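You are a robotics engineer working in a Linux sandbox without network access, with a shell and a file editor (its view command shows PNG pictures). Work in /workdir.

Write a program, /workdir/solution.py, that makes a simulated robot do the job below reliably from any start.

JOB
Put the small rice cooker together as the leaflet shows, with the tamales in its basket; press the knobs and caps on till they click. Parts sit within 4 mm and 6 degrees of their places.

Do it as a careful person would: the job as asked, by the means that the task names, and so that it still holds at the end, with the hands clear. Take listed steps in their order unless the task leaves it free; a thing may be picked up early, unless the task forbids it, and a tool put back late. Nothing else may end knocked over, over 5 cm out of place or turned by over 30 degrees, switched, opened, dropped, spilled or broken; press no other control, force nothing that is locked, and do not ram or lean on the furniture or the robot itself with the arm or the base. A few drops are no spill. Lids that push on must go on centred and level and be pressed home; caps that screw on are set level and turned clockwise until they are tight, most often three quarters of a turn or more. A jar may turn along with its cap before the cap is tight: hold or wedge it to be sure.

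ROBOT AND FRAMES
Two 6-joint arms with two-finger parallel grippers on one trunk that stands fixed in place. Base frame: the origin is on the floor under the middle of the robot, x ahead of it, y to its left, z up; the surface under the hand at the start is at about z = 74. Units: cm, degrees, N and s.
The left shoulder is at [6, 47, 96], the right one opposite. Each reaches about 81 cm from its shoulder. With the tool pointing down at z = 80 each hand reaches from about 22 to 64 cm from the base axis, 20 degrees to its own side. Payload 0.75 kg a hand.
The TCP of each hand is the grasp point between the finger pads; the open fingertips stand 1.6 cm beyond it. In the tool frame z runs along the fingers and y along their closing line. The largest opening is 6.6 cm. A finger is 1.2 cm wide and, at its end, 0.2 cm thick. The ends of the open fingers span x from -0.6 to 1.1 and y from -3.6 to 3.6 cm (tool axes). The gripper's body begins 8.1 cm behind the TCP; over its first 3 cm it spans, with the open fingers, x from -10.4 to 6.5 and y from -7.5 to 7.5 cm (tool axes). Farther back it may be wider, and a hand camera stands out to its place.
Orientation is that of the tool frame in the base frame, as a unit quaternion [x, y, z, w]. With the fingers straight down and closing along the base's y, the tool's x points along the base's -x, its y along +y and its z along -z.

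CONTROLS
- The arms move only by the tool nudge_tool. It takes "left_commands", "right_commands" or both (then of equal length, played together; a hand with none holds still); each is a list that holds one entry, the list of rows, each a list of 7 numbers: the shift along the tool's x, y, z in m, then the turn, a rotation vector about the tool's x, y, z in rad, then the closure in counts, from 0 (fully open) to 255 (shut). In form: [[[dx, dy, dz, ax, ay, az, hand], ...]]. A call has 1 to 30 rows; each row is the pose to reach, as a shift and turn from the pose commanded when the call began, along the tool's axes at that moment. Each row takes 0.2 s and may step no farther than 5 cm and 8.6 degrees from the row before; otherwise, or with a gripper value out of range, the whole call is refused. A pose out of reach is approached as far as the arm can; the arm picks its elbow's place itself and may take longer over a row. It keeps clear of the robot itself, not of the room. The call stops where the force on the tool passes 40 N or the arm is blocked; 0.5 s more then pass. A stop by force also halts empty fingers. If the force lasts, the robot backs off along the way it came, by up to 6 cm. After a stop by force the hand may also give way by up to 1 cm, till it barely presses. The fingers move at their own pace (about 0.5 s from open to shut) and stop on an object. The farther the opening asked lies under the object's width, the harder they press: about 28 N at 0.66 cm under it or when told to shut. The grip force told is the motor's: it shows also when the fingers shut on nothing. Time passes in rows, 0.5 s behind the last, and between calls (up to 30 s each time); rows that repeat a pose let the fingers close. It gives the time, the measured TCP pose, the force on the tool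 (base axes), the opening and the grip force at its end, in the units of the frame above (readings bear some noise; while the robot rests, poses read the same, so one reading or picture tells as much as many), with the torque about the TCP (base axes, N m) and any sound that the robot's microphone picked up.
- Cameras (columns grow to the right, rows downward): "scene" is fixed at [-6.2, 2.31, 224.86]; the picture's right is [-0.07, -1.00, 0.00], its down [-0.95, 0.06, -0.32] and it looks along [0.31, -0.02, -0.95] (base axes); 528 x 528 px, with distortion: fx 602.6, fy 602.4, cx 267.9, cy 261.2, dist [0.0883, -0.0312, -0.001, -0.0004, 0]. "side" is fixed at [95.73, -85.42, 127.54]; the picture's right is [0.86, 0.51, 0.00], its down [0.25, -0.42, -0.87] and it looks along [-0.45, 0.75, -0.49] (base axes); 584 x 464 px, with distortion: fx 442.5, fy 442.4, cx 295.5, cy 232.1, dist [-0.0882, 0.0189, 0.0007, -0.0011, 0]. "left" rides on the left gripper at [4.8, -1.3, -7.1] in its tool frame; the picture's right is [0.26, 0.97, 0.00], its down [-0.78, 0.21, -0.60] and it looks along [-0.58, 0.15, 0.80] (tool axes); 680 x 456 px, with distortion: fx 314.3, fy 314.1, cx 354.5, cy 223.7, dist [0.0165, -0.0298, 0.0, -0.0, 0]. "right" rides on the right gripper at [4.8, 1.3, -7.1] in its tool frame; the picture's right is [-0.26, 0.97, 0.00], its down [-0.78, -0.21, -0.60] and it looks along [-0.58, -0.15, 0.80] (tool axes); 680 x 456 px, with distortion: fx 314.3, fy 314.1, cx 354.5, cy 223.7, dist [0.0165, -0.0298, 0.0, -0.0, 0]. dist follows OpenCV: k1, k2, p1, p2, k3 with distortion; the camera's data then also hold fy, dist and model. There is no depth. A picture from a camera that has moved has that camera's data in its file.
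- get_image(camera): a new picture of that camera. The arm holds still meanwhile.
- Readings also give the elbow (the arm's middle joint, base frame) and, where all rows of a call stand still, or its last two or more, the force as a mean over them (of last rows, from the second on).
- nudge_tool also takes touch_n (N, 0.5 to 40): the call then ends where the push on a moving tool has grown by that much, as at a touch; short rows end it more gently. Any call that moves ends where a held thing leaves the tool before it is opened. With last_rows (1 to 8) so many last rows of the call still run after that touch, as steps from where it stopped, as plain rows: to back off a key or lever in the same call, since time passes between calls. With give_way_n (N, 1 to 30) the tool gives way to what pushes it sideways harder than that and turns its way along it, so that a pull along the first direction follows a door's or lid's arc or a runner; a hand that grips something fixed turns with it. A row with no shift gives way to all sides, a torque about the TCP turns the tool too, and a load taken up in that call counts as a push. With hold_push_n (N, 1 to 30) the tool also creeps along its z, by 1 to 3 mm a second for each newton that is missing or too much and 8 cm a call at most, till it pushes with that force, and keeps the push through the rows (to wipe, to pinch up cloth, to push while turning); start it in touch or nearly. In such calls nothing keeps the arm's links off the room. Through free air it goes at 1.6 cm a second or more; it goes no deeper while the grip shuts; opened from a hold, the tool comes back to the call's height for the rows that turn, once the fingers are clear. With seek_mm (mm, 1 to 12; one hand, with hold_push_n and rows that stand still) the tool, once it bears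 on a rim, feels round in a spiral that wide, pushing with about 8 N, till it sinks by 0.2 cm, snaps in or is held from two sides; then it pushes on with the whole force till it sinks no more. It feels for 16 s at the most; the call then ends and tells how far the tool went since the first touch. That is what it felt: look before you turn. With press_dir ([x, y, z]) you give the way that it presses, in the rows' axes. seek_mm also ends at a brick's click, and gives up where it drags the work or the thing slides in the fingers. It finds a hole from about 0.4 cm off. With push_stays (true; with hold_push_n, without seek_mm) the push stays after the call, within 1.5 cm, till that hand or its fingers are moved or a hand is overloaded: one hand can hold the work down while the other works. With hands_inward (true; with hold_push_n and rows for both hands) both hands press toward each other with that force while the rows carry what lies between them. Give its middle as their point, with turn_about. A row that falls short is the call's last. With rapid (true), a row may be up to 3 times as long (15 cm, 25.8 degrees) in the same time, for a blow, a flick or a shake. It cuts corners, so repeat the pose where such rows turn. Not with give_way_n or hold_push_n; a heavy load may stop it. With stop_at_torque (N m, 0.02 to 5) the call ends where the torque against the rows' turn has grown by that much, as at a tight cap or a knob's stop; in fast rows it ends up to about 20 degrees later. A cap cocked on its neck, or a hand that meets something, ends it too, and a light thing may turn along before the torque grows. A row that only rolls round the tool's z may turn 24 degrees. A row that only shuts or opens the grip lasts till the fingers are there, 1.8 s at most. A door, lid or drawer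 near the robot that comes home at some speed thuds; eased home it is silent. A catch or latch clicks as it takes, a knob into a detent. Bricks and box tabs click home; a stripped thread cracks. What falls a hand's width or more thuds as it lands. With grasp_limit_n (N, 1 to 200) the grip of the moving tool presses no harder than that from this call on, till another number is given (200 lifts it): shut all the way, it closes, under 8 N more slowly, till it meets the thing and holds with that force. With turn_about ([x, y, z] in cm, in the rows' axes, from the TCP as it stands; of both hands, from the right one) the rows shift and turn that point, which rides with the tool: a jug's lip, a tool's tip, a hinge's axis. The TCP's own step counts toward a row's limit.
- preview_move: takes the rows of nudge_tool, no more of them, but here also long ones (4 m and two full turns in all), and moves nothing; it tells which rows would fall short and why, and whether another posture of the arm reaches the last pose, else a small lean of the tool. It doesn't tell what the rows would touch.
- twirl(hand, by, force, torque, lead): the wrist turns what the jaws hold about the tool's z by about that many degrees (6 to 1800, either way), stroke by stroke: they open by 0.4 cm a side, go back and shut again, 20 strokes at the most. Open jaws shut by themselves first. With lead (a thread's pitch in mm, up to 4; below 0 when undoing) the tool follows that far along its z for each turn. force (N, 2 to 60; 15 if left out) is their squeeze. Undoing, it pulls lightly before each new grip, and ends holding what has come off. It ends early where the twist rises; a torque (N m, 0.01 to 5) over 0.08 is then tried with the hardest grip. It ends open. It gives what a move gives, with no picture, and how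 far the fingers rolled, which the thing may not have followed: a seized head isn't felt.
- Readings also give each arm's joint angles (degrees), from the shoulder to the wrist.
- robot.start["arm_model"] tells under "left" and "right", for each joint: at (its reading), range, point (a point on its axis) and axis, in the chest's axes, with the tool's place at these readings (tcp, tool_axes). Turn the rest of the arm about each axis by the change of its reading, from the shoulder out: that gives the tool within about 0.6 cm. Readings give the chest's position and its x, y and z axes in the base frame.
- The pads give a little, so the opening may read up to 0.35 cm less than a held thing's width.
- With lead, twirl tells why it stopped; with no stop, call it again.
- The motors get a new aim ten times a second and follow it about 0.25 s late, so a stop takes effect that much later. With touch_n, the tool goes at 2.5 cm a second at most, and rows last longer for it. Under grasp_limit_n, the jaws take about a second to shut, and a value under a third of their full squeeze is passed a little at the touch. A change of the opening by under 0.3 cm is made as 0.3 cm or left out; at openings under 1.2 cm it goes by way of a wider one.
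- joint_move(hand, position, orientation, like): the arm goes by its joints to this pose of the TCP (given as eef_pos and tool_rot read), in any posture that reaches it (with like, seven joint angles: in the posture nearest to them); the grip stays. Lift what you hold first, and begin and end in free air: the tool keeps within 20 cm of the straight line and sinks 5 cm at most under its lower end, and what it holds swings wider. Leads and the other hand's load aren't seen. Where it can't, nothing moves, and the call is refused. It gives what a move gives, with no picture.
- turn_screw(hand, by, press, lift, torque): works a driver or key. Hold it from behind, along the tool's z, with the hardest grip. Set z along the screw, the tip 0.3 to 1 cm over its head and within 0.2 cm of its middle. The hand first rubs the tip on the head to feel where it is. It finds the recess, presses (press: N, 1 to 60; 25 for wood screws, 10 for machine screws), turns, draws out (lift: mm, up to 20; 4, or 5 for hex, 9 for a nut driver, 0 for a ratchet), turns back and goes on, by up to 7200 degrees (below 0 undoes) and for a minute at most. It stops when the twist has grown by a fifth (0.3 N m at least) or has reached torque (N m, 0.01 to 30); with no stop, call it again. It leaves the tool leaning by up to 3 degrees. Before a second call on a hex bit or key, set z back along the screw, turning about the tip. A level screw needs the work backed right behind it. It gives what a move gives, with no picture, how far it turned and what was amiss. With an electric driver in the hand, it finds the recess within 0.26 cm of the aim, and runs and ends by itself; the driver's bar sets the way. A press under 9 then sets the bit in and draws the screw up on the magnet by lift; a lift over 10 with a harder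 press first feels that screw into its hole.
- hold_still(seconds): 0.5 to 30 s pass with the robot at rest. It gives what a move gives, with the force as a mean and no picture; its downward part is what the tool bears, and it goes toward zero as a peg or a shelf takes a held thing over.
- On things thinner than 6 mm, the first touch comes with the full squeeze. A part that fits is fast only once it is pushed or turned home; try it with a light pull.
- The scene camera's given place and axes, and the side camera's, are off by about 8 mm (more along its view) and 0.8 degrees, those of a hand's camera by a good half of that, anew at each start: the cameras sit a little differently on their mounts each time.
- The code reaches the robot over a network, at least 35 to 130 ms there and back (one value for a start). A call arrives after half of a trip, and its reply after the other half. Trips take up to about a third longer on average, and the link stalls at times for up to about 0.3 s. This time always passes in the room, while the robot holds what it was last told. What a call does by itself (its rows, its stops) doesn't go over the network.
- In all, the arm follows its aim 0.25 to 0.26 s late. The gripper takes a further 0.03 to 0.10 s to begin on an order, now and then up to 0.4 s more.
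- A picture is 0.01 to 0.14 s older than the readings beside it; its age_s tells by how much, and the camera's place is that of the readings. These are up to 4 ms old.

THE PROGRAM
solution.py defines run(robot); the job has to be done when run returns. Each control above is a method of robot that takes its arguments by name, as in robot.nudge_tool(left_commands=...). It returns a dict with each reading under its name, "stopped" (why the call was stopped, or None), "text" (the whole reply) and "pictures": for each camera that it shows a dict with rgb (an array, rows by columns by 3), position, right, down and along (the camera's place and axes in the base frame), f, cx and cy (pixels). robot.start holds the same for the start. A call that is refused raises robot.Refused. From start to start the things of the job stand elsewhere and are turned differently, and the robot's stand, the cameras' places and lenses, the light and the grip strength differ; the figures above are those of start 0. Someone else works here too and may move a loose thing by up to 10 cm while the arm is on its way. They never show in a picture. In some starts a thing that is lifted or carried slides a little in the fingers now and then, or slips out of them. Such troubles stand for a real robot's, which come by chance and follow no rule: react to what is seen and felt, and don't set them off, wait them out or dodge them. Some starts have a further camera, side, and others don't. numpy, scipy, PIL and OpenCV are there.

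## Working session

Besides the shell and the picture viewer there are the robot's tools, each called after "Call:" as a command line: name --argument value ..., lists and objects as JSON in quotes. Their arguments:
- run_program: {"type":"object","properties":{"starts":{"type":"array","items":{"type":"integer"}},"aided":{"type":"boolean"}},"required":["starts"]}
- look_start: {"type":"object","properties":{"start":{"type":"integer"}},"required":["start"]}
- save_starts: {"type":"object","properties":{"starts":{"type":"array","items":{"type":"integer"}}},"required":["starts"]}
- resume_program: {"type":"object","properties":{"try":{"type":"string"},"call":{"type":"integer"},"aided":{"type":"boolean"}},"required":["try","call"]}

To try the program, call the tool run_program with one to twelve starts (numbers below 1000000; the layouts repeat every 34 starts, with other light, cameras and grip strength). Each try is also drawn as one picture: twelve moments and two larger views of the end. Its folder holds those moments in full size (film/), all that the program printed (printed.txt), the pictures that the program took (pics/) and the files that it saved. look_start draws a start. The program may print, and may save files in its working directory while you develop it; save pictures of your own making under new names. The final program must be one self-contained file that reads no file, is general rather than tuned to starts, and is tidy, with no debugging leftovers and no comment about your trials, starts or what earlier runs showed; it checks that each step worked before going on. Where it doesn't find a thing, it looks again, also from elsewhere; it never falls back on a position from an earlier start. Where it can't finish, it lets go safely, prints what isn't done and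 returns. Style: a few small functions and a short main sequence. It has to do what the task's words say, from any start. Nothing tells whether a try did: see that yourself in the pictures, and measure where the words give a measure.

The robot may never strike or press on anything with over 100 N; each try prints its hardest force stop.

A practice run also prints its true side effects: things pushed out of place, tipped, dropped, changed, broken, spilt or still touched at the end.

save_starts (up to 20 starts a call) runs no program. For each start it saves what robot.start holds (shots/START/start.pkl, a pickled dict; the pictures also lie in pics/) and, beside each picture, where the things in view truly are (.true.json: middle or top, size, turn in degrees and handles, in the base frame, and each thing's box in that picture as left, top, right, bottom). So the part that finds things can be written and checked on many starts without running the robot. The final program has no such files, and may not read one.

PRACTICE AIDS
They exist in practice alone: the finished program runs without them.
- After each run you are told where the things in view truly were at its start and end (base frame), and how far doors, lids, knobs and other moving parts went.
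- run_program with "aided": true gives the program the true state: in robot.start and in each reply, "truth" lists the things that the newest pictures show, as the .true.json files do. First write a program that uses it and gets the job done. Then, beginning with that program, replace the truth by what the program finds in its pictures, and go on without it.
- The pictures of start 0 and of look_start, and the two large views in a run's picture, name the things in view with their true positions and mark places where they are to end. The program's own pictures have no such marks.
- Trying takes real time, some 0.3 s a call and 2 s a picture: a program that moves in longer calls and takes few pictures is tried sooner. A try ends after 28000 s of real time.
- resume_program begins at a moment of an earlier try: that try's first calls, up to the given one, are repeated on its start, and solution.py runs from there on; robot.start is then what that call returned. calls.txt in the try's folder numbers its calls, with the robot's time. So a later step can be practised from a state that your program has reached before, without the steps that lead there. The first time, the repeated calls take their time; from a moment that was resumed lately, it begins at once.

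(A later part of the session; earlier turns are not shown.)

```bash
cd /workdir; cat src/i_job.py
```

```text
# ---------------------------------------------------------------- handling

# A part, the one that bears it, its place on that and its turn against the body; the height over that place
# where it has to find its way in, the height where it is clear of everything, and whether it clicks.
Step = namedtuple("Step", "name base offset yaw entry clear click")
STEPS = (
    Step("timer knob", "body", (-2.6, -12.9, 4.04), 0, 0.78, 0.9, True),
    Step("button cap", "body", (2.6, -12.9, 4.04), 0, 0.78, 0.9, True),
    Step("pot", "body", (0, 0, 3.98), 0, 7.45, 7.6, False),
    Step("basket", "pot", (0, 0, 8.63), 0, 0.6, 0.8, False),
    Step("tamale", "basket", (0, 4.24, 1.2), 0, 0.0, 0.5, False),
    Step("tamale", "basket", (0, -4.24, 1.2), 0, 0.0, 0.5, False),
    Step("tamale", "basket", (0, 0, 1.2), 0, 0.0, 0.5, False),
    Step("inner lid", "basket", (0, 0, 4.28), 0, 0.7, 0.8, False),
    Step("outer lid", "inner lid", (0, 0, 0.2), 0, 2.0, 4.2, False),
    Step("float valve", "outer lid", (-5.5, 0, 1.15), 0, 1.22, 1.3, False),
    Step("vent cap", "outer lid", (5.5, 0, 2.4), 0, 0.9, 1.2, True),
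    Step("lid knob", "inner lid", (0, 0, 4.2), 0, 0.9, 1.0, True),
    Step("paddle holder", "body", (9.3, -8.4, 3.95), 0, 4.45, 4.5, False),
    Step("drip cup", "body", (-9.3, -8.4, 5.22), 0, 3.18, 3.2, False),
    Step("paddle", "paddle holder", (0, 0, 0.45), 47.9, 5.65, 5.8, False),
)
HOVER = 2.4
TURNABLE = ("basket", "outer lid")
ROLLS = (-14, 14, -28, 28)

# Where a part is tried, three times a look, relative to where it is believed to go in.
PECKS = np.vstack([np.zeros((2, 3)), turn(EZ, 137.5 * np.arange(16)) @ EX * np.linspace(0.08, 0.25, 16)[:, None]])


def ideal(step):
    """The part's place in the body's frame."""
    below = next((ideal(other) for other in STEPS if other.name == step.base), np.eye(4))
    return below @ upright(step.offset, step.yaw)


def seat(things, step, trueness=0.0):
    """Where the part belongs: on its base as that now sits or, with more trueness, as that ought to sit."""
    base, body = (next(thing for thing in things if thing.name == name) for name in (step.base, "body"))
    axes = body.pose[:3, :3]
    if step.base in TURNABLE:
        axes = axes @ turn(EZ, wrap(heading((inv(body.pose) @ base.pose)[:3, 0]), KINDS[step.base].period))
    pose = frame(base.pose[:3, 3], axes) @ upright(step.offset, step.yaw)
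    return twisted(pose, twist_between(pose, body.pose @ ideal(step)) * trueness * [1, 1, 0, 0, 0, 1])


def variants(step):
    """The poses, relative to the seat, in which the part may be let go, and how little each is liked."""
    turns = [upright((0, 0, 0), yaw) for yaw in range(0, 360, KINDS[step.name].period or 10)]
    if step.name == "tamale":
        return [(frame(drop * EZ, turn(EX, lean)) @ pose, abs(lean) / 7)
                for pose in turns for lean, drop in ((0, 0.4), (7, 0.2), (-7, 0.2), (14, 0.25), (-14, 0.25))]
    if step.name == "paddle":
        return [(pose @ upright((0, 0, 0), skew), abs(skew) / 4) for pose in turns for skew in (0, 12, -12)]
    return [(shifted(pose, 0.4 * EZ * (step.name == "pot")), 0.0) for pose in turns]


def misfit(part, goal):
    """How far the part's middle is aside from and above the goal, how far it tilts and how far it is turned."""
    local, kind = inv(goal) @ part.pose, KINDS[part.name]
    x, y, z = apply(local, kind.height / 2 * EZ)
    yaw = abs(wrap(heading(local[:3, 0]), kind.period)) if kind.period else 0.0
    return np.array([np.hypot(x, y), abs(z - kind.height / 2), angle(local[:3, 2], EZ), yaw])


def fault(things, part, turn_allowed=6.0):
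    """How far the part is off its seat; 1 is as far as is allowed."""
    if part.step.click or part.parent is None:
        return 0.0 if part.clicked else np.inf
    allowed = np.array([0.4, 0.45, 2.6 if part.name in BIG else 6, turn_allowed])
    truenesses = (0, 0.9) if part.name in WATCHED and part.name != "paddle" else (0,)
    return max((misfit(part, seat(things, part.step, trueness)) / allowed).max() for trueness in truenesses)


def tool_goal(arm, target, rise=0.0):
    """The tool pose that brings the held part, as it now sits in the fingers, over the target."""
    part, target = arm.held, shifted(target, rise * EZ)
    held = inv(arm.tool.pose) @ part.pose
    if not KINDS[part.name].period:
        target = target @ upright((0, 0, 0), heading((arm.grasp @ held)[:3, 0]))
    return target @ inv(held)


def loose_parts(cell):
    return [thing for thing in cell.things if thing.parent is None and thing.name not in ("body", *FIXTURES)]


def holding(arm):
    return arm.held is not None and arm.opening > HOLDS[arm.held.name].width / 2


def opening_for(cell, part, move):
    """As wide an opening as there is room for round the part."""
    hold, q = HOLDS[part.name], move.arm.solve(part.pose @ move.grasp)
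    openings = np.minimum(hold.width + np.maximum([3.0, 2.0, 1.4, 0], SNUG if part.cramped else hold.room), WIDEST)
    rooms = np.array([gaps(*move.arm.balls(q, opening), cell.things, min(lowest(part.name, part.pose), TABLE + 0.4))
                      for opening in openings])
    return openings[np.argmax(rooms > min(0.3, rooms[-1] - 0.05))]


def see_table(cell):
    """Sees from overhead that the big loose things are still where they were."""
    view = cell.view()
    for thing in cell.named("body") + loose_parts(cell):
        share, amount = view.support(thing, cell.things, 2.5)
        note("overhead", thing.name, round(share, 2), round(amount)) if amount > 110 and share < 0.45 else 0  # DBG
        if amount > 110 and share < 0.3:
            cell.lost.add(thing)
    if cell.lost:
        raise Trouble("something has been moved")


def reach_for(cell, part, move):
    """Brings the open fingers round the part, seeing on the way that it and its neighbours are still where they were."""
    arm, planned, rolls = move.arm, part.pose, part.name == "paddle" and part.pose[2, 2] < 0.7
    cell.withdraw(arm.partner)
    arm.set_fingers(opening_for(cell, part, move))
    cell.travel(arm, arm.solve(part.pose @ move.grasp @ frame(-BACK_OFF * EZ)))
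    if len(part.failures) < 4:
        see_table(cell)
    for close in (False, True):
        view = cell.view(arm)
        share = cell.track([view], part, ROLLS if rolls else ())
        if part.name in TURNABLE and not close:
            cell.orient([view], part)
        check("pick", cell, part, share, [view])  # DBG
        if share < (FAINT if part.name == "tamale" else FAIR):
            cell.lost.add(part)
            raise Trouble(f"the {part.name} is not where it was")
        cell.refresh([view])
        # The round handle of a lying paddle is taken alike, however far it has rolled.
        pose = part.pose @ upright((0, 0, 0), -heading((inv(planned) @ part.pose)[:3, 0]) * rolls)
        if np.linalg.norm(twist_between(planned, pose) / spread(1.5, 12)) > 1:
            raise Trouble(f"the {part.name} stands otherwise than was thought")
        for _ in range(3):
            lag, force = arm.lag(pose @ move.grasp), arm.reading("contact_force")[2]
            if 0.6 < lag[2] < 3 and force > 15:
                raise Trouble(f"something keeps the hand from the {part.name}")
            if np.linalg.norm(lag) > 0.22 and not (0 < lag[2] < 0.6 and force > 9):
                arm.move(pose @ move.grasp)


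def grip(cell, part, move):
    """Shuts the fingers on the part, which from then on rides with them."""
    arm, width, opening = move.arm, HOLDS[part.name].width, move.arm.opening
    cell.lost.add(part)
    arm.set_fingers(0, grasp_limit_n=5 if part.name == "tamale" else 200)
    note("grip", arm.opening, arm.reading("finger_force"), arm.lag(part.pose @ move.grasp), arm.reading("contact_force"))  # DBG
    if not -0.6 < arm.opening - width < 0.3 or arm.opening < width / 2:
        arm.set_fingers(opening)
        raise Trouble(f"the fingers missed the {part.name}")
    aside = apply(inv(arm.tool.pose) @ part.pose @ move.grasp, PAD)[1]
    arm.pinch.local, arm.held, arm.grasp, arm.clicked, arm.snags = frame(PAD), part, move.grasp, False, 0
    cell.attach(part, arm.pinch, spread(0.02, 0.1))
    part.local, part.cramped = shifted(part.local, -aside * EY), False
    cell.belief.doubt(arm.pinch, spread(0.1, 1.5 if part.name in WATCHED else 0.7))


def lift_up(cell, arm, height):
    lifted = shifted(arm.tool.pose, height * EZ)
    for _ in range(3):
        arm.move(lifted)
        if arm.lag(lifted)[2] > -0.8:
            break
    examine(cell, arm, [cell.view(arm)])


def examine(cell, arm, views, slides=(0.8, 1.6, 2.4)):
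    """Sees how the part sits in the fingers, allowing for more and more of a slide."""
    part, best = arm.held, (-1, None)
    before = cell.belief.save()
    for scale, slide in ((1, 0), *((4, slide) for slide in (0, *slides))):
        arm.pinch.local = shifted(arm.pinch.local, -slide * arm.tool.pose[2, :3] * [1, 0, 1])
        cell.belief.doubt(arm.pinch, scale * spread((0.1, 0.03, 0.1), 1.2 if part.name in BIG else (0.4, 1, 0.4)), 1)
        share = cell.track(views, part) - 0.015 * scale - 0.05 * (slide > 0)
        best = max(best, (share, cell.belief.save()), key=lambda option: option[0])
        cell.belief.restore(before)
        if share > SURE:
            break
    cell.belief.restore(best[1])
    cell.refresh(views)
    check("held", cell, part, best[0], views)  # DBG
    if best[0] < 0.25 or not holding(arm):
        raise Trouble(f"the {part.name} has slipped")


def watch(cell, arm, aim=(0, 0, 0)):
    """Takes a hand to where its camera sees the whole cooker, and this point of it between the fingers."""
    body = cell.named("body")[0].pose
    (x, y, _), aim = body[:3, 3], body[:3, :3] @ aim * [1, arm.side, 0]
    cell.travel(arm, spot(arm, x - 13, y * arm.side + 22, 105, heading(aim + [13, -22, 0]) - 2.6, 30))
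    if arm.opening < WIDEST - 0.3:
        arm.set_fingers(WIDEST)


def watch_blade(cell, paddle):
    """Takes a hand to where its camera sees the seated paddle's blade aslant, which shows best how it is turned."""
    away = cell.named("body")[0].pose[:3, :3] @ turn(EZ, -107) @ EX
    pose = frame((*(paddle.pose[:3, 3] + 15 * away)[:2], 105), pointing(heading(-away), 25))
    arm = min(cell.arms, key=lambda arm: strain(arm.solve(pose)))
    for hand in (arm.partner, arm):
        cell.withdraw(hand)
    arm.set_fingers(WIDEST)
    cell.travel(arm, arm.solve(pose))
    return arm


def see_cooker(cell, step, views):
    """Sees anew where the body, the step's base and the lid are, as far as they show; they may have been pushed a little."""
    for thing in cell.things:
        if thing.name == "body" or thing.parent and thing.name in (step.base, "outer lid") and thing.step is not step:
            amount = max(view.support(thing, cell.things)[1] for view in views)
            if amount > (40 if step.name in BIG else 6):
                yaw = 0.15 if thing.name == "body" else 1.5 * (thing.name in TURNABLE)
                cell.belief.doubt(thing, spread((0.055, 0.055, 0.007), (0.02, 0.02, yaw)), 1)
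                share = cell.track(views, thing)
                note("cooker", thing.name, round(share, 2), round(amount))  # DBG
                if share < FAIR and amount > 80:
                    cell.lost |= {thing, *cell.named("body")}
                    raise Trouble(f"the {thing.name} is not where it was")


def look_over(cell, step, eyes, **options):
    """Sees how the first of the hands holds its part over the cooker."""
    views = [cell.view(eye) for eye in eyes]
    see_cooker(cell, step, views)
    examine(cell, eyes[0], views, **options)
    check("over", cell, eyes[0].held, 0, views, step)  # DBG


def peck(cell, arm, goal, entry):
    """Comes down lightly on the entry, from just above. Tells whether the part has gone in; if not, rises again."""
    arm.move(shifted(goal, (entry + 0.3) * EZ), 0.3)
    free, aim, bent = arm.reading("contact_force")[2], shifted(goal, (entry - 0.6) * EZ), 0
    if free > 16:
        cell.lost.add(cell.named("body")[0])
        raise Trouble(f"something is in the way of the {arm.held.name}")
    for _ in range(3):
        arm.move(aim, 0.2)
        note("peck", arm.lag(goal), "of", entry, "F", free, arm.reading("contact_force"))  # DBG
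        if arm.lag(aim)[2] < 0.3:
            return True
        bent += arm.solve(aim) - arm.q
        if arm.reading("contact_force")[2] > free + 3:
            break
    arm.arrived = arm.q + bent
    arm.move(shifted(goal, (entry + 0.9) * EZ), 0.3)
    note("risen", arm.lag(goal) - entry * EZ)  # DBG
    return False


def press_home(arm, goal):
    """Pushes harder and harder, as long as the part is well in, till it clicks."""
    with contextlib.suppress(Trouble):
        for force in (8, 15, 21, 27):
            if not arm.clicked and arm.lag(goal)[2] < (0.6 if force == 8 else 0.4):
                arm.push(force)
                note("push", force, arm.lag(goal), arm.reading("contact_force"))  # DBG
        arm.push(0)
    return arm.clicked


def call_in_partner(cell, step, arm):
    """The hands that are to look once one alone has failed; it judges badly how far off the held part is."""
    cell.belief.doubt(arm.pinch, spread((0.3, 0, 0.3), 0), 1)
    with contextlib.suppress(Trouble):
        watch(cell, arm.partner, ideal(step)[:3, 3])
        return [arm, arm.partner]
    return [arm]


def insert(cell, step, arm, variant, eyes):
    """Lines the held part up from above, always ending on the way down, and tries round till it goes in."""
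    def goal(rise=0.0):
        return tool_goal(arm, seat(cell.things, step, 0.5 * (step.name == "tamale")) @ variant, rise)

    entry, refusals = step.entry - variant[2, 3], 0
    for rounds, offsets in enumerate(PECKS.reshape(-1, 3, 3)):
        if rounds == 2 and len(eyes) == 1:
            eyes = call_in_partner(cell, step, arm)
        for rise in (step.clear + 1.2, max(entry, 0) + 0.9):
            look_over(cell, step, eyes)
            arm.move(goal(rise), 0.3)
        for offset in offsets:
            if entry <= 0 or peck(cell, arm, shifted(goal(), offset), entry):
                for _ in range(3):
                    if arm.lag(goal())[2] > 0.2 and not arm.clicked and arm.reading("contact_force")[2] < 18:
                        arm.move(goal(), 0.3)
                check("down", cell, arm.held, 0, [], step)  # DBG
                if press_home(arm, goal()) if step.click else arm.lag(goal())[2] < 0.45:
                    return
                refusals += 1
                break
        arm.move(goal(step.clear + HOVER))
        cell.belief.doubt(arm.pinch, spread(0.03, (0.3, 3, 0.3)), 1)
        cell.belief.doubt(cell.named("body")[0], spread((0.1, 0.1, 0), (0, 0, 0.7)) * (step.base == "body"), 1)
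        if refusals > 1:
            break
    cell.lost.add(cell.named("body")[0])
    raise Trouble(f"the {step.name} does not go in")


def settle(cell, step, arm, variant, eyes):
    """Shifts the held part within the play of its seat till it is seen to sit well."""
< truncated lines 305-452 >
...> TABLE + 3 and misfit(thing, seat(cell.things, thing.step))[0] < 9:
                cell.attach(thing, cell.named(thing.step.base)[0], spread(0.2, 1.5))


def views_of_cooker(cell):
    for arm in cell.arms:
        watch(cell, arm)
    views = [cell.view(arm) for arm in cell.arms]
    cell.refresh(views)
    return views


def see_again(cell, thing):
    """Looks from both sides for the body, or a part on it, near where it is believed to be."""
    views = views_of_cooker(cell)
    cell.belief.doubt(thing, spread(0.7, 4), 1)
    share = cell.track(views, thing, np.outer(range(8, 49, 8), (1, -1)).ravel().tolist() if KINDS[thing.name].period else ())
    check("inspect", cell, thing, share, views)  # DBG
    told_by_edges = thing.clicked or thing.name in ("body", "tamale", "paddle")
    if share > (FAIR if thing.parent else SURE) and (told_by_edges or tint(views, thing, cell.things) > 0.2):
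        cell.lost.discard(thing)
    return thing not in cell.lost


# ---------------------------------------------------------------- what to do next

# A part and its move, how far to lift it first, and whether it is engaged in its seat already.
Errand = namedtuple("Errand", "part move lift engaged")
AWKWARD = 9.0


def lift_of(part):
    return part.step.clear + 1 if part.parent else 4.5 if part.name == "paddle" else 2.0


def awkwardness(pose):
    """How badly the body stands for the arms; up to 1 will do."""
    x, y = pose[..., 0, 3], pose[..., 1, 3]
    askew = wrap(heading(pose[..., :3, 0]) + 90 - 2 * y - 8 * np.sign(y))
    return np.max([(np.hypot(x - 6, 47 - np.abs(y)) - 57) / 9.5, (48 - x) / 12, np.abs(y) / 14, np.abs(askew) / 60], 0)


def finished(pose):
    """The big pieces of the finished cooker in this pose."""
    return [Thing("body", pose)] + [Thing(step.name, pose @ ideal(step)) for step in STEPS if step.name in BIG]


def strands(cell, pose, margin, crowded=False):
    """Whether the finished cooker, within the margin of this pose, would keep the arms from a part that is free else."""
    def cost(part, things):
        gone = ["body", *itertools.takewhile(part.name.__ne__, (step.name for step in STEPS))]
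        crowd = [thing for thing in cell.others(part) if crowded and thing.name not in gone]
        return np.min(first_costs(cell.arms, part, lift_of(part), things + crowd))

    ways = {part: (part.pose[:3, 3] - pose[:3, 3]) * [1, 1, 0] for part in loose_parts(cell)}
    return any(cost(part, finished(shifted(pose, margin * unit(way)))) > 4 > cost(part, [])
               for part, way in ways.items() if np.linalg.norm(way) < 24)


def clear_away(cell, part, rests, ghosts=()):
    """An errand that takes the part to one of the rests, an early one rather, or None."""
    others, targets = cell.others(part), [(rest, 0.003 * i) for i, rest in enumerate(rests)]
    first = first_costs(cell.arms, part, lift_of(part), others)
    move = best_move(cell.arms, part.name, grasps(part.name)[0], first, targets, HOVER, [*others, *ghosts])
    return Errand(part, move._replace(final=False), lift_of(part), False) if move.cost < AWKWARD else None


def stroke(cell, body, way, others):
    """An errand that drags the body as far through these poses as one grasp allows, or None."""
    (holds, dislike), errand = grasps("body"), None
    worst = np.array(first_costs(cell.arms, body, 1, others))
    for pose in way[1:]:
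        for arm, costs in zip(cell.arms, worst):
            ok = costs < 3
            costs[ok] = np.maximum(costs[ok], dislike[ok] + grasp_costs(arm, "body", pose, holds[ok], 1, others))
        if worst.min() < 3:
            side, i = np.unravel_index(worst.argmin(), worst.shape)
            errand = Errand(body, Move(worst.min(), cell.arms[side], holds[i], pose, False), 0, False)
    return errand


def stands(cell, body, others):
    """Better poses for the body, best first, each with the things that are in the way of sliding it there."""
    steps = np.mgrid[-7:8, -7:8, -11:12].reshape(3, -1).T
    poses = upright(body.pose[:3, 3] + steps * [1.5, 1.5, 0], heading(body.pose[:3, 0]) + 15 * steps[:, 2])
    ways = (np.rint(np.linspace(0, steps, 12)).astype(int) - steps[0]) @ [15 * 23, 23, 1]
    (points, radii), foot = body.shape.skin, body.shape.corners[body.shape.corners[:, 2] < 1]
    rooms = np.array([np.concatenate([gaps(apply(batch, points), radii, [thing], 0) for batch in np.split(poses, 15)])
                      for thing in others])
    blocks = rooms[:, ways].min(1) < np.minimum(rooms[:, ways[0]] - 0.1, 1.2)
    troubles = [9 if thing.name in FIXTURES or np.min(first_costs(cell.arms, thing, lift_of(thing), cell.others(thing))) > 6
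                else 0.3 + 0.3 * (thing.name in (*BIG, *TOP_HEAVY)) for thing in others]
    mats = on_mats(cell.mats, apply(poses, foot)).sum(1)
    averted = np.sign(sum(thing.pose[1, 3] for thing in cell.named("tamale"))) * wrap(heading(poses[:, :3, 0]) + 90) < -20
    costs = (awkwardness(poses) + troubles @ blocks + 0.15 * (mats[ways].max(0) - mats[ways[0]]) - 0.1 * rooms.min(0).clip(1.2)
             + np.linalg.norm(steps * [0.03, 0.03, 0.02], axis=1) + 0.3 * averted)
    good = (awkwardness(poses) < max(awkwardness(body.pose) - 0.2, 0.88)) & steps.any(1)
    costs = np.where(good & (apply(poses, foot)[..., 0].min(1) > cell.bounds[0, 0] - 3), costs, 9).reshape(-1, 23)
    good = (costs < 5) & (costs <= np.sort(costs)[:, 2:3])
    return [(poses[i], list(itertools.compress(others, blocks[:, i]))) for i in sorted(np.flatnonzero(good), key=costs.item)]


def bring_round(cell):
    """An errand toward standing the empty body better, if it is too far, faces away or shuts a part off; else None."""
    body = cell.named("body")[0]
    if body.placings > 11 or any(thing.parent for thing in cell.things if thing.name in BIG):
        return None
    if awkwardness(body.pose) < 1 and not strands(cell, body.pose, 0.5):
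        return None
    others, body.placings = [thing for thing in cell.things if not thing.rides_on(body)], body.placings + 1
    for margin, (pose, blockers) in itertools.product((1.5, 0.5), stands(cell, body, others)):
        if awkwardness(pose) > 1 or not (strands(cell, pose, margin) or strands(cell, pose, margin, True)):
            way = [twisted(body.pose, share * twist_between(body.pose, pose)) for share in np.linspace(0, 1, 9)]
            ghosts = [Thing("body", stop) for stop in way[1:-1]] + finished(pose)
            errand = stroke(cell, body, way, [thing for thing in others if thing not in blockers])
            if errand and blockers:
                errand = clear_away(cell, blockers[0], cell.rests(blockers[0], blockers[0].pose[:2, 3], ghosts), ghosts)
            if errand:
                note("stand", pose[:2, 3], heading(pose[:3, 0]).round(), [thing.name for thing in blockers])  # DBG
                return errand
    body.placings = np.inf


def onward(cell, step, part, things, rests):
    """The next errand for a part on its way to its seat."""
    goal = seat(cell.things, step)
    engaged = bool(part.parent) and part.name in WATCHED and np.all(misfit(part, goal) < (1, 0.3, 8, 20))
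    lift = lift_of(part) if not engaged else 0.8 if part.name == "tamale" else 0.2
    targets = [(goal @ pose, cost) for pose, cost in variants(step)
               if not engaged or angle((goal @ pose)[:3, 0], part.pose[:3, 0]) < 25]
    move = plan(cell.arms, part, lift, targets, 0.5 if engaged else step.clear + HOVER, things, [] if engaged else rests)
    return Errand(part, move, lift, engaged)


def make_room(cell, step, errand):
    """An errand that takes a loose thing out of the way of this one, if that helps; else this one."""
    part, places = errand.part, np.array([errand.part.pose[:3, 3], seat(cell.things, step)[:3, 3], (cell.bounds[0, 0] + 4, 0, TABLE)])
    near = sorted((thing.shape.distance(apply(inv(thing.pose), places)).min(), i, thing)
                  for i, thing in enumerate(loose_parts(cell)) if thing is not part)
    for *_, blocker in near[:6]:
        things = [thing for thing in cell.others(part) if thing is not blocker]
        freed = onward(cell, step, part, things, cell.rests(part)[:60])
        if freed.move.cost < min(AWKWARD, errand.move.cost - 2):
            arm, grasp = freed.move.arm, freed.move.grasp[None]
            rests = [rest for rest in cell.rests(blocker, blocker.pose[:2, 3]) if sum(
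                grasp_costs(arm, part.name, pose, grasp, rise, [Thing(blocker.name, rest)])[0]
                for pose, rise in ((part.pose, freed.lift), (freed.move.target, HOVER))) < freed.move.cost + 0.2]
            if first := clear_away(cell, blocker, rests):
                return first
    return errand


def next_errand(cell, step):
    """What to take up next, and where to put it, to get on with the step."""
    parts = [part for part in cell.things if part.step is step] or [part for part in cell.named(step.name) if not part.step]
    for name, found in (("body", cell.named("body")), (step.name, parts)):
        if not found:
            cell.lost = {Thing(name, upright((50, 0, TABLE)))}
            raise Trouble(f"the {name} has not been seen yet")
    if errand := bring_round(cell):
        return errand
    errands = [onward(cell, step, part, cell.others(part), []) for part in parts]
    errand = min(errands, key=lambda errand: errand.move.cost)
    if errand.move.cost > 3 and not errand.engaged:
        errands = [onward(cell, step, part, cell.others(part), cell.rests(part)) for part in parts]
        errand = min(errands, key=lambda errand: errand.move.cost)
    errand = make_room(cell, step, errand) if errand.move.cost > AWKWARD and not errand.engaged else errand
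    if errand.move.arm is None:
        cell.lost.add(errand.part)
        errand.part.placings, errand.part.cramped = errand.part.placings + 2, True
        raise Trouble(f"no arm can take the {step.name} to its place")
    return errand


def suited_target(cell, arm, targets, rise):
    """Of the (pose, cost) targets, the one that suits the way in which the held part has come to sit in the fingers."""
    part = arm.held
    move = best_move([arm], part.name, (inv(part.pose) @ arm.tool.pose)[None], [np.zeros(1)], targets, rise, cell.others(part))
    if move.arm is None:
        raise Trouble(f"the {part.name} is held the wrong way")
    return move.target


def topple(cell, arm):
    """Lets a tamale that was taken up standing on its narrow side go aslant, so that it comes to lie flat."""
    arm.move(shifted(arm.tool.pose, 2 * EZ))
    rolls = [frame(2.7 * EZ, turn(EX, roll)) @ frame(-1.14 * EZ) for roll in (52, -52)]
    targets = [(rest @ roll, 0.003 * i) for i, rest in enumerate(cell.rests(arm.held)[:300]) for roll in rolls]
    part, target = arm.held, suited_target(cell, arm, targets, HOVER)
    carry(cell, arm, target)
    cell.lost.add(part)


def advance(cell, step):
    """Runs one errand toward getting the step done."""
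    part, move, lift, engaged = next_errand(cell, step)
    part.step, variant = step if move.final else part.step, inv(seat(cell.things, step)) @ move.target
    note("plan", part.name, move.arm.name, round(move.cost, 2), move.final or (move.target[:2, 3].round(), heading(move.target[:3, 0]).round()), "engaged" * int(engaged), "tilt", angle(move.grasp[:3, 2], -EZ).round(), "lean", angle(variant[:3, 2], EZ).round(), variant[2, 3].round(1), move.grasp[0, 3].round(1), "roll", np.degrees(np.arcsin(move.grasp[2, 1])).round())  # DBG
    part.failures.append(move)
    reach_for(cell, part, move)
    grip(cell, part, move)
    if part.name == "body":
        drag(cell, move.arm, move.target)
    elif part.name == "tamale" and move.arm.opening < 2.5:
        topple(cell, move.arm)
    else:
        lift_up(cell, move.arm, lift)
        if move.final and part.name == "paddle" and not engaged:
            targets = [(seat(cell.things, step) @ pose, cost) for pose, cost in variants(step)]
            variant = inv(seat(cell.things, step)) @ suited_target(cell, move.arm, targets, step.clear + HOVER)
        place(cell, step, move.arm, variant, engaged) if move.final else carry(cell, move.arm, move.target)
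    part.failures.pop()


def seated(cell):
    return {part.step: part for part in cell.things if part.step and part.parent and part not in cell.lost}


def pending(cell):
    """The steps that are still to do. A part that is nearly right is corrected a few times, unless it is covered."""
    done = seated(cell)
    top = max((i for i, step in enumerate(STEPS) if step in done and step.name in (*BIG, "lid knob")), default=0)

    def good(part):
        laden = any(other.parent is part for other in cell.things)
        allowed = 0.55 + 0.08 * part.placings + laden * (0.25 if part.name == "outer lid" else 0.7)
        return fault(cell.things, part, 2.8 if part.name in TURNABLE else 6) <= (2.5 if part.placings > 4 else allowed)

    return [step for i, step in enumerate(STEPS) if step not in done or i >= top and not good(done[step])]


def review(cell):
    """Looks the finished cooker over from both sides. Tells which steps have come undone."""
    with contextlib.suppress(Trouble):
        views = views_of_cooker(cell)
        for part in seated(cell).values():
            shares = [share for share, amount in (view.support(part, cell.things, 2.5) for view in views) if amount > 25]
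            if max(shares, default=1) < FAIR:
                cell.lost.add(part)
    return pending(cell)


def assemble(cell):
    """Works through the steps, with as many errands and fresh attempts as each takes."""
    attempts, troubled = Counter(), False
    while steps := pending(cell) or review(cell):
        attempts[steps[0]] += 1
        if attempts[steps[0]] > 24:
            raise Trouble(f"the {steps[0].name} could not be put in its place")
        try:
            recover(cell) if troubled or cell.lost else advance(cell, steps[0])
            troubled = False
            checkpoint(cell)  # DBG
        except Trouble as trouble:
            note("TROUBLE", trouble)  # DBG
            troubled = True


def stand_clear(cell, arm):
    """Leaves nothing in the hand, and takes it away from the things."""
    for _ in range(5):
        with contextlib.suppress(Trouble):
            free_hand(cell, arm)
            return cell.withdraw(arm)


def report(cell):
    done, todo = seated(cell), pending(cell)
    undone = [step.name for step in STEPS if step in todo or done[step].placings > 4 and fault(cell.things, done[step]) > 1]
    print(f"Not done, or not well in place: {', '.join(undone)}." if undone else "The rice cooker is put together.")


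def run(robot):
    cell = Cell(robot)
    cell = resumed(cell)  # DBG
    try:
        cell.survey()
        checkpoint(cell)  # DBG
        assemble(cell)
    except Exception as error:
        print(f"Giving up: {error}")
        traceback.print_exc(file=__import__("sys").stdout)  # DBG
    for arm in cell.arms:
        stand_clear(cell, arm)
    report(cell)
```

```bash
cd /workdir; sed -n 300,455p src/i_job.py; grep -n "basket" src/b_shapes.py src/g_plan.py src/h_cell.py src/f_find.py
```

```text
    raise Trouble(f"the {step.name} does not go in")


def settle(cell, step, arm, variant, eyes):
    """Shifts the held part within the play of its seat till it is seen to sit well."""
    for allowed in (0.12, 0.13, 0.14, 0.16, 0.18, 0.2, 0.25, np.inf):
        look_over(cell, step, eyes, slides=())
        target = seat(cell.things, step, 0.5 * (step.name != "paddle")) @ variant
        if np.all(misfit(arm.held, target) < allowed * np.array([1, 2.2, 15, 11])):
            break
        for rise in (0.4, 0.0):
            arm.move(tool_goal(arm, target, rise), 0.2)


def lodge(cell, part):
    """Takes a part that the hand has brought to its seat to rest on its base from now on."""
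    step, goal = part.step, seat(cell.things, part.step)
    x, y, _ = (inv(goal) @ part.pose)[:3, 3] * (step.name in WATCHED)
    part.parent, part.local = None, goal @ upright((x, y, 0), heading((inv(goal) @ part.pose)[:3, 0]))
    cell.attach(part, cell.named(step.base)[0], spread(0.05, 0.5) if step.click else spread((0.15, 0.15, 0.2), 2))


def true_up(cell, arm):
    """Steers both lids, by the knob that has clicked on them, back to where they belong; pressing drags them aside."""
    knob, body, inner, outer = arm.held, *(cell.named(name)[0] for name in ("body", "inner lid", "outer lid"))
    cell.attach(knob, arm.tool, spread(0.03, 0.5))
    cell.attach(outer, arm.pinch, spread(0.1, (0.1, 0.1, 1)))
    arm.held, inner.local = outer, inv(inner.parent.pose) @ body.pose @ ideal(inner.step)
    with contextlib.suppress(Trouble):
        watch(cell, arm.partner)
        settle(cell, outer.step, arm, np.eye(4), [arm, arm.partner])
    lodge(cell, outer)
    arm.held = knob


def inspect(cell, part, eyes):
    """Sees how a part that was let go has come to sit, and how its loose neighbours do."""
    views = [cell.view(eye) for eye in eyes]
    see_cooker(cell, part.step, views)
    for thing in [part] + [other for other in cell.named(part.name) if other is not part and other.parent]:
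        cell.belief.doubt(thing, spread((0.1, 0.1, 0.01), (0.1, 0.1, 1.5 * (KINDS[part.name].period > 0))), 1)
        share = cell.track(views, thing, ROLLS if thing.name == "paddle" else ())
        if thing.name in TURNABLE:
            cell.orient(views, thing)
        _, above, tilt, _ = misfit(thing, seat(cell.things, thing.step))
        check("placed", cell, thing, share, views, thing.step)  # DBG
        if share < FAIR and thing is part and not part.clicked:
            raise Trouble(f"the {part.name} is not to be seen in its place")
        if above < 0.25 and tilt < (1.6 if part.name in BIG else 3) and part.name != "paddle":
            cell.belief.level(thing, part.step.offset[2])
    cell.refresh(views)
    cell.lost.discard(part)
    check("final", cell, part, fault(cell.things, part), [], part.step)  # DBG


def place(cell, step, arm, variant, engaged):
    """Puts the held part in its seat unless it is engaged there, lets go of it and looks how it has come to sit."""
    part, eyes = arm.held, [arm, arm.partner] if step.name in WATCHED else [arm]
    if not engaged:
        cell.travel(arm, arm.solve(tool_goal(arm, seat(cell.things, step) @ variant, step.clear + HOVER)))
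    for eye in eyes[1:]:
        watch(cell, eye, ideal(step)[:3, 3] * (step.name == "paddle"))
    if not engaged:
        insert(cell, step, arm, variant, eyes)
    if step.name in WATCHED:
        settle(cell, step, arm, variant, eyes)
    if step.name == "lid knob":
        true_up(cell, arm)
    lodge(cell, part)
    part.clicked, part.placings = step.click, part.placings + 1
    let_go(arm)
    if step.name in BIG:
        watch(cell, arm)
    inspect(cell, part, [watch_blade(cell, part)] if step.name == "paddle" else eyes)


def let_go(arm):
    """Opens the fingers, wider if they lean and the part may roll, and backs off."""
    hold, arm.held = HOLDS[arm.held.name], None
    arm.set_fingers(hold.width + hold.room + 3 * abs(arm.tool.pose[2, 1]))
    arm.move(arm.tool.pose @ frame(-BACK_OFF * EZ))


def put_down(cell, arm, target):
    """Lowers the held part to the target on the table, and lets go of it."""
    part = arm.held
    with contextlib.suppress(Trouble):
        arm.move(tool_goal(arm, target, 0.8))
        for _ in range(3):
            if arm.lag(tool_goal(arm, target))[2] > 0.15 and arm.reading("contact_force")[2] < 9:
                arm.move(tool_goal(arm, target, -0.1), 0.2)
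    cell.put(part, twisted(target, twist_between(target, part.pose) * [1, 1, 0, 0, 0, 1]))
    let_go(arm)


def carry(cell, arm, target):
    """Takes the held part to a place on the table."""
    cell.travel(arm, arm.solve(tool_goal(arm, target, HOVER)))
    with contextlib.suppress(Trouble):
        examine(cell, arm, [cell.view(arm)])
    put_down(cell, arm, target)


def drag(cell, arm, target):
    """Slides the body, which is too heavy to be carried, toward the target as far as it follows."""
    body, start, opening = arm.held, arm.held.pose, arm.opening
    way = twist_between(start, target) * [1, 1, 0, 0, 0, 1]
    with contextlib.suppress(Trouble):
        for share in np.linspace(0, 1, int(np.linalg.norm(way * [1, 1, 0, 0, 0, 9]) / 2.5) + 2)[1:]:
            goal = tool_goal(arm, twisted(start, share * way), 0.2)
            arm.move(goal, 0.25)
            note("drag", round(share, 2), arm.lag(goal), arm.reading("contact_force"), arm.opening)  # DBG
            if np.linalg.norm(arm.lag(goal)) > 2.5 or abs(arm.opening - opening) > 0.35:
                break
    cell.put(body, twisted(start, twist_between(start, body.pose) * [1, 1, 0, 0, 0, 1]))
    cell.lost.add(body)
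    let_go(arm)


def free_hand(cell, arm):
    """Puts down what the hand holds, as a last resort right below it, and backs out from among the things."""
    part, arm.snags = arm.held, arm.snags + 1
    arm.set_fingers(0 if part else max(arm.opening, 1))
    if holding(arm) and arm.snags < 4:
        grasp = np.array([arm.grasp, inv(part.pose) @ arm.tool.pose])
        rest = min(cell.rests(part), default=part.pose, key=lambda rest: grasp_costs(
            arm, part.name, rest, grasp, HOVER, cell.others(part)).clip(0, 50).sum())
        if cell.clearance(arm, arm.q[None])[0] < 0.5:
            arm.move(shifted(arm.tool.pose, 3 * EZ))
        carry(cell, arm, rest)
    elif holding(arm):
        with contextlib.suppress(Trouble):
            while lowest(part.name, part.pose) > TABLE + 0.2 and arm.reading("contact_force")[2] < 9:
                arm.move(shifted(arm.tool.pose, -0.7 * EZ))
    elif not part and cell.clearance(arm, arm.q[None])[0] < 1:
        with contextlib.suppress(Trouble):
            arm.move(arm.tool.pose @ frame(-BACK_OFF * EZ))
    if arm.held:
        below = part.step and misfit(part, seat(cell.things, part.step))[0] < 2
        part.parent, part.local = None, seat(cell.things, part.step) if below else upright((*part.pose[:2, 3], TABLE))
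        cell.attach(part, cell.named(part.step.base)[0] if below else None, spread(0.3, 3))
        cell.lost.add(part)
        let_go(arm)


def recover(cell):
    """After trouble: frees the hands and finds what was lost sight of, on the cooker or on the table."""
    for arm in cell.arms:
        free_hand(cell, arm)
    for thing in sorted(cell.lost, key=lambda thing: (thing.name != "body", thing.name)):
        if not ((thing.parent or thing.name == "body") and thing in cell.things and see_again(cell, thing)):
            cell.search(thing)
            if thing.step and thing.pose[2, 3] > TABLE + 3 and misfit(thing, seat(cell.things, thing.step))[0] < 9:
                cell.attach(thing, cell.named(thing.step.base)[0], spread(0.2, 1.5))


src/b_shapes.py:120:def basket_shape():
src/b_shapes.py:181:    "body": body_shape(), "pot": pot_shape(), "basket": basket_shape(), "outer lid": outer_lid_shape(),
src/g_plan.py:33:    "pot": wall_hold(8.5, 7.4, 0.2), "basket": wall_hold(3.7, 8.245, 0.25), "body": wall_hold(9.8, 8.52, 1.4),
src/h_cell.py:8:FALLS = {"pot": (4.5, 11), "basket": (12.5,), "tamale": (14,), "inner lid": (17,), "outer lid": (17.5,)}
src/f_find.py:17:    "body": Kind(WHITE, 9.2, 9.2, 11.5, 360), "basket": Kind(GREEN, 8.3, 8.3, 5.0, 180),
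src/f_find.py:27:BIG = ("body", "basket", "pot", "outer lid", "inner lid")
```

```bash
cd /workdir; ls runs | tail; ls runs/043* | head -30; python - <<'E'
import re
t=open('dev/t8c.py').read()
print(len(t))
E
python dev/t8c.py; ls dev
```

```text
043_start1150
043_start1151
043_start1152
043_start1153
043_start1154
043_start1155
043_start1156
043_start1157
043_start1158
043_start1159
runs/043_start1149:
calls.txt
film
film.png
pics
printed.txt
solution.py

runs/043_start1150:
calls.txt
film
film.png
pics
printed.txt
solution.py

runs/043_start1151:
calls.txt
film
film.png
pics
printed.txt
solution.py

runs/043_start1152:
calls.txt
film
film.png
pics
printed.txt
3435
1149 worst 3.0 mm (tamale), 4.3 deg (tamale)
     tamales vs basket mm [0.5, 1.3, 1.0]
1150 worst 3.0 mm (tamale), 1.3 deg (paddle)
     tamales vs basket mm [1.0, 1.6, 0.3]
1151 worst 3.0 mm (float valve), 2.5 deg (outer lid)
     tamales vs basket mm [2.3, 1.0]
1152 worst 2.6 mm (float valve), 1.8 deg (tamale)
     tamales vs basket mm [0.7, 1.4, 1.0]
1153 worst 2.3 mm (pot), 1.3 deg (basket)
     tamales vs basket mm [0.7, 1.4]
1154 worst 3.4 mm (basket), 1.0 deg (tamale)
     tamales vs basket mm [2.2, 0.6]
1155 worst 2.7 mm (tamale), 3.0 deg (tamale)
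     tamales vs basket mm [2.7, 1.0, 0.7]
1156 worst 1.8 mm (pot), 4.1 deg (tamale)
     tamales vs basket mm [1.0, 1.4, 1.0]
1157 worst 2.4 mm (tamale), 2.5 deg (basket)
     tamales vs basket mm [2.0, 4.7, 0.8]
1158 worst 3.8 mm (tamale), 0.8 deg (tamale)
     tamales vs basket mm [2.0, 3.3, 0.9]
1159 worst 3.0 mm (tamale), 2.6 deg (basket)
     tamales vs basket mm [3.2, 3.7, 5.7]
D.json
D1.json
D2.2.json
acc.pkl
acc.py
acc1.py
acc2.py
acc3.py
acc4.py
acc5.py
acc6.py
an1.py
an2.py
an3.py
an4.py
an5.py
an6.py
an7.py
ba.py
ba2.py
base.py
c1.py
c2.py
c3.py
cal_36.pkl
cal_40.pkl
cal_44.pkl
cal_48.pkl
cal_59.pkl
cal_61.pkl
cal_66.pkl
cal_68.pkl
core.py
dbg.py
dims.py
drop.py
e1.py
ed.py
en.py
ex1.py
ex2.py
ex3.py
fing.py
fix.pkl
fix1.py
fix2.py
fix3.py
fix4.py
grid.py
hid.pkl
k1.py
k2.py
k3.py
k4.py
k5.py
k6.py
k7.py
lg.sh
m1.py
m2.py
mc.py
mc0.py
mc2.py
mont.py
mounts.pkl
mv.py
o1
o1.py
o2
o2.py
off.py
p1.py
p10.py
p11.py
p12.py
p13.py
p14.py
p15.py
p16.py
p2.py
p3.py
p4.py
p5.py
p6.py
p7.py
p8.py
p9.py
p9b.py
pad1.py
pad2.py
plot.py
q1.py
q2.py
q3.py
q4.py
q5.py
q6.py
q7.py
q8.py
r1.py
r2.py
r3.py
r4.py
r5.py
r6.py
r7.py
r8.py
r9.py
rec.py
s1.py
s2.py
s3.py
s4.py
s5.py
s6.py
s7.py
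score.py
sol.py
sv
t1.py
t10.py
t2.py
t3.py
t4.py
t5.py
t6.py
t7.py
t8.py
t8b.py
t8c.py
t9.py
t9b.py
t9c.py
ta.py
tb.py
tl.sh
tr.py
u1.py
u2.py
u3.py
u4.py
u5.py
v1.py
v2.py
v3.py
v4.py
v5.py
v6.py
v7.py
v8.py
v9.py
w1.py
w2.py
w3.py
w4.py
w5.py
w6.py
w7.py
w8.py
w9.py
x1.py
x2.py
x3.py
x3_0.pkl
x3_1.pkl
x4.py
x5.py
x6.py
```

View /workdir/start0/pics/000_scene.png

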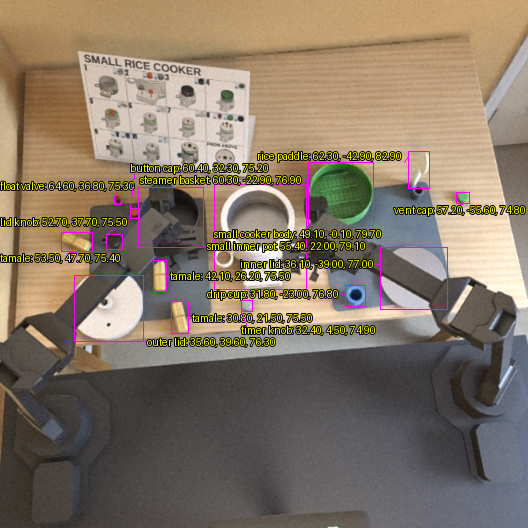

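```bash
cd /workdir; ls start0/pics; cat runs/043_start1159/printed.txt | tail -20; wc -l runs/043_start1159/calls.txt runs/043_start1157/calls.txt runs/043_start1156/calls.txt; sed -n 118,135p src/b_shapes.py; grep -n "def orient" -A22 src/h_cell.py; grep -n "WATCHED =" src/*
```

```text
000_left.json
000_left.png
000_right.json
000_right.png
000_scene.json
000_scene.png
000_side.json
000_side.png
Not done, or not well in place: tamale.
  769 runs/043_start1159/calls.txt
  640 runs/043_start1157/calls.txt
  531 runs/043_start1156/calls.txt
 1940 total


def basket_shape():
    shape = Shape().tube(8.38, 0.82, 5.0, 8.12, rims=False).tube(8.2, 0.6, 1.2, rims=False)
    for y, half in ((2.12, 4.95), (-2.12, 4.95), (6.36, 3.5), (-6.36, 3.5)):
        shape.box((0, y, 1.435), (half, 0.18, 0.235), 0.02)
    return shape.rim(8.38, 0.83, 1, -1).rim(8.245, 5.0, 0, 1, 0.125).rim(8.1, 1.22, -1, 1, 0.01)


def outer_lid_shape():
    shape = Shape().tube(8.94, 0.03, 2.4, rounding=0.15).tube(1.7, 2.4, 4.0, 0.9)
    return shape.tube(1.0, 2.4, 3.6, 0.57, (5.5, 0)).rim(0.5, 2.4, -1, 1, 0.02, (-5.5, 0), 1)


def tamale_shape():
    shape = Shape().box((0, 0, 1.14), (4.0, 1.39, 1.14), 0.74)
    for corner in np.array(list(itertools.product((-1, 1), repeat=3))):
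        tangents = turn(unit(corner), np.arange(0, 180, 15)) @ unit(np.cross(corner, EZ))
198:    def orient(self, views, thing):
199-        """Turns a round thing about its axis to where its ribs or holes fit best."""
200-        start, period = thing.local, KINDS[thing.name].period
201-
202-        def score(yaw):
203-            thing.local = start @ upright((0, 0, 0), yaw)
204-            return agreement(views, thing, self.things) - 0.01 * abs(yaw) ** 0.3
205-
206-        thing.local = start @ upright((0, 0, 0), max(np.arange(-period / 2, period / 2, 2), key=score))
207-
208-    def refresh(self, views):
209-        """Fits everything that the views show near where it is believed to be."""
210-        for thing in self.things:
211-            if thing.parent is None:
212-                self.belief.doubt(thing, spread((0.03, 0.03, 0.005), (0.02, 0.02, 0.1 * (KINDS[thing.name].period > 0))), 1)
213-        self.belief.follow(views)
214-        seen = [thing for thing in self.things
215-                if thing.name != "leaflet" and max(view.support(thing, self.things, 4)[0] for view in views) > SURE]
216-        self.belief.fit(views, seen, self.things, (6, 3, 2))
217-
218-    def attach(self, thing, parent, deviations):
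219-        """From now on the thing moves with this node."""
220-        thing.local = inv(parent.pose) @ thing.pose if parent else thing.pose
src/f_find.py:28:WATCHED = (*BIG, "tamale", "paddle")
```

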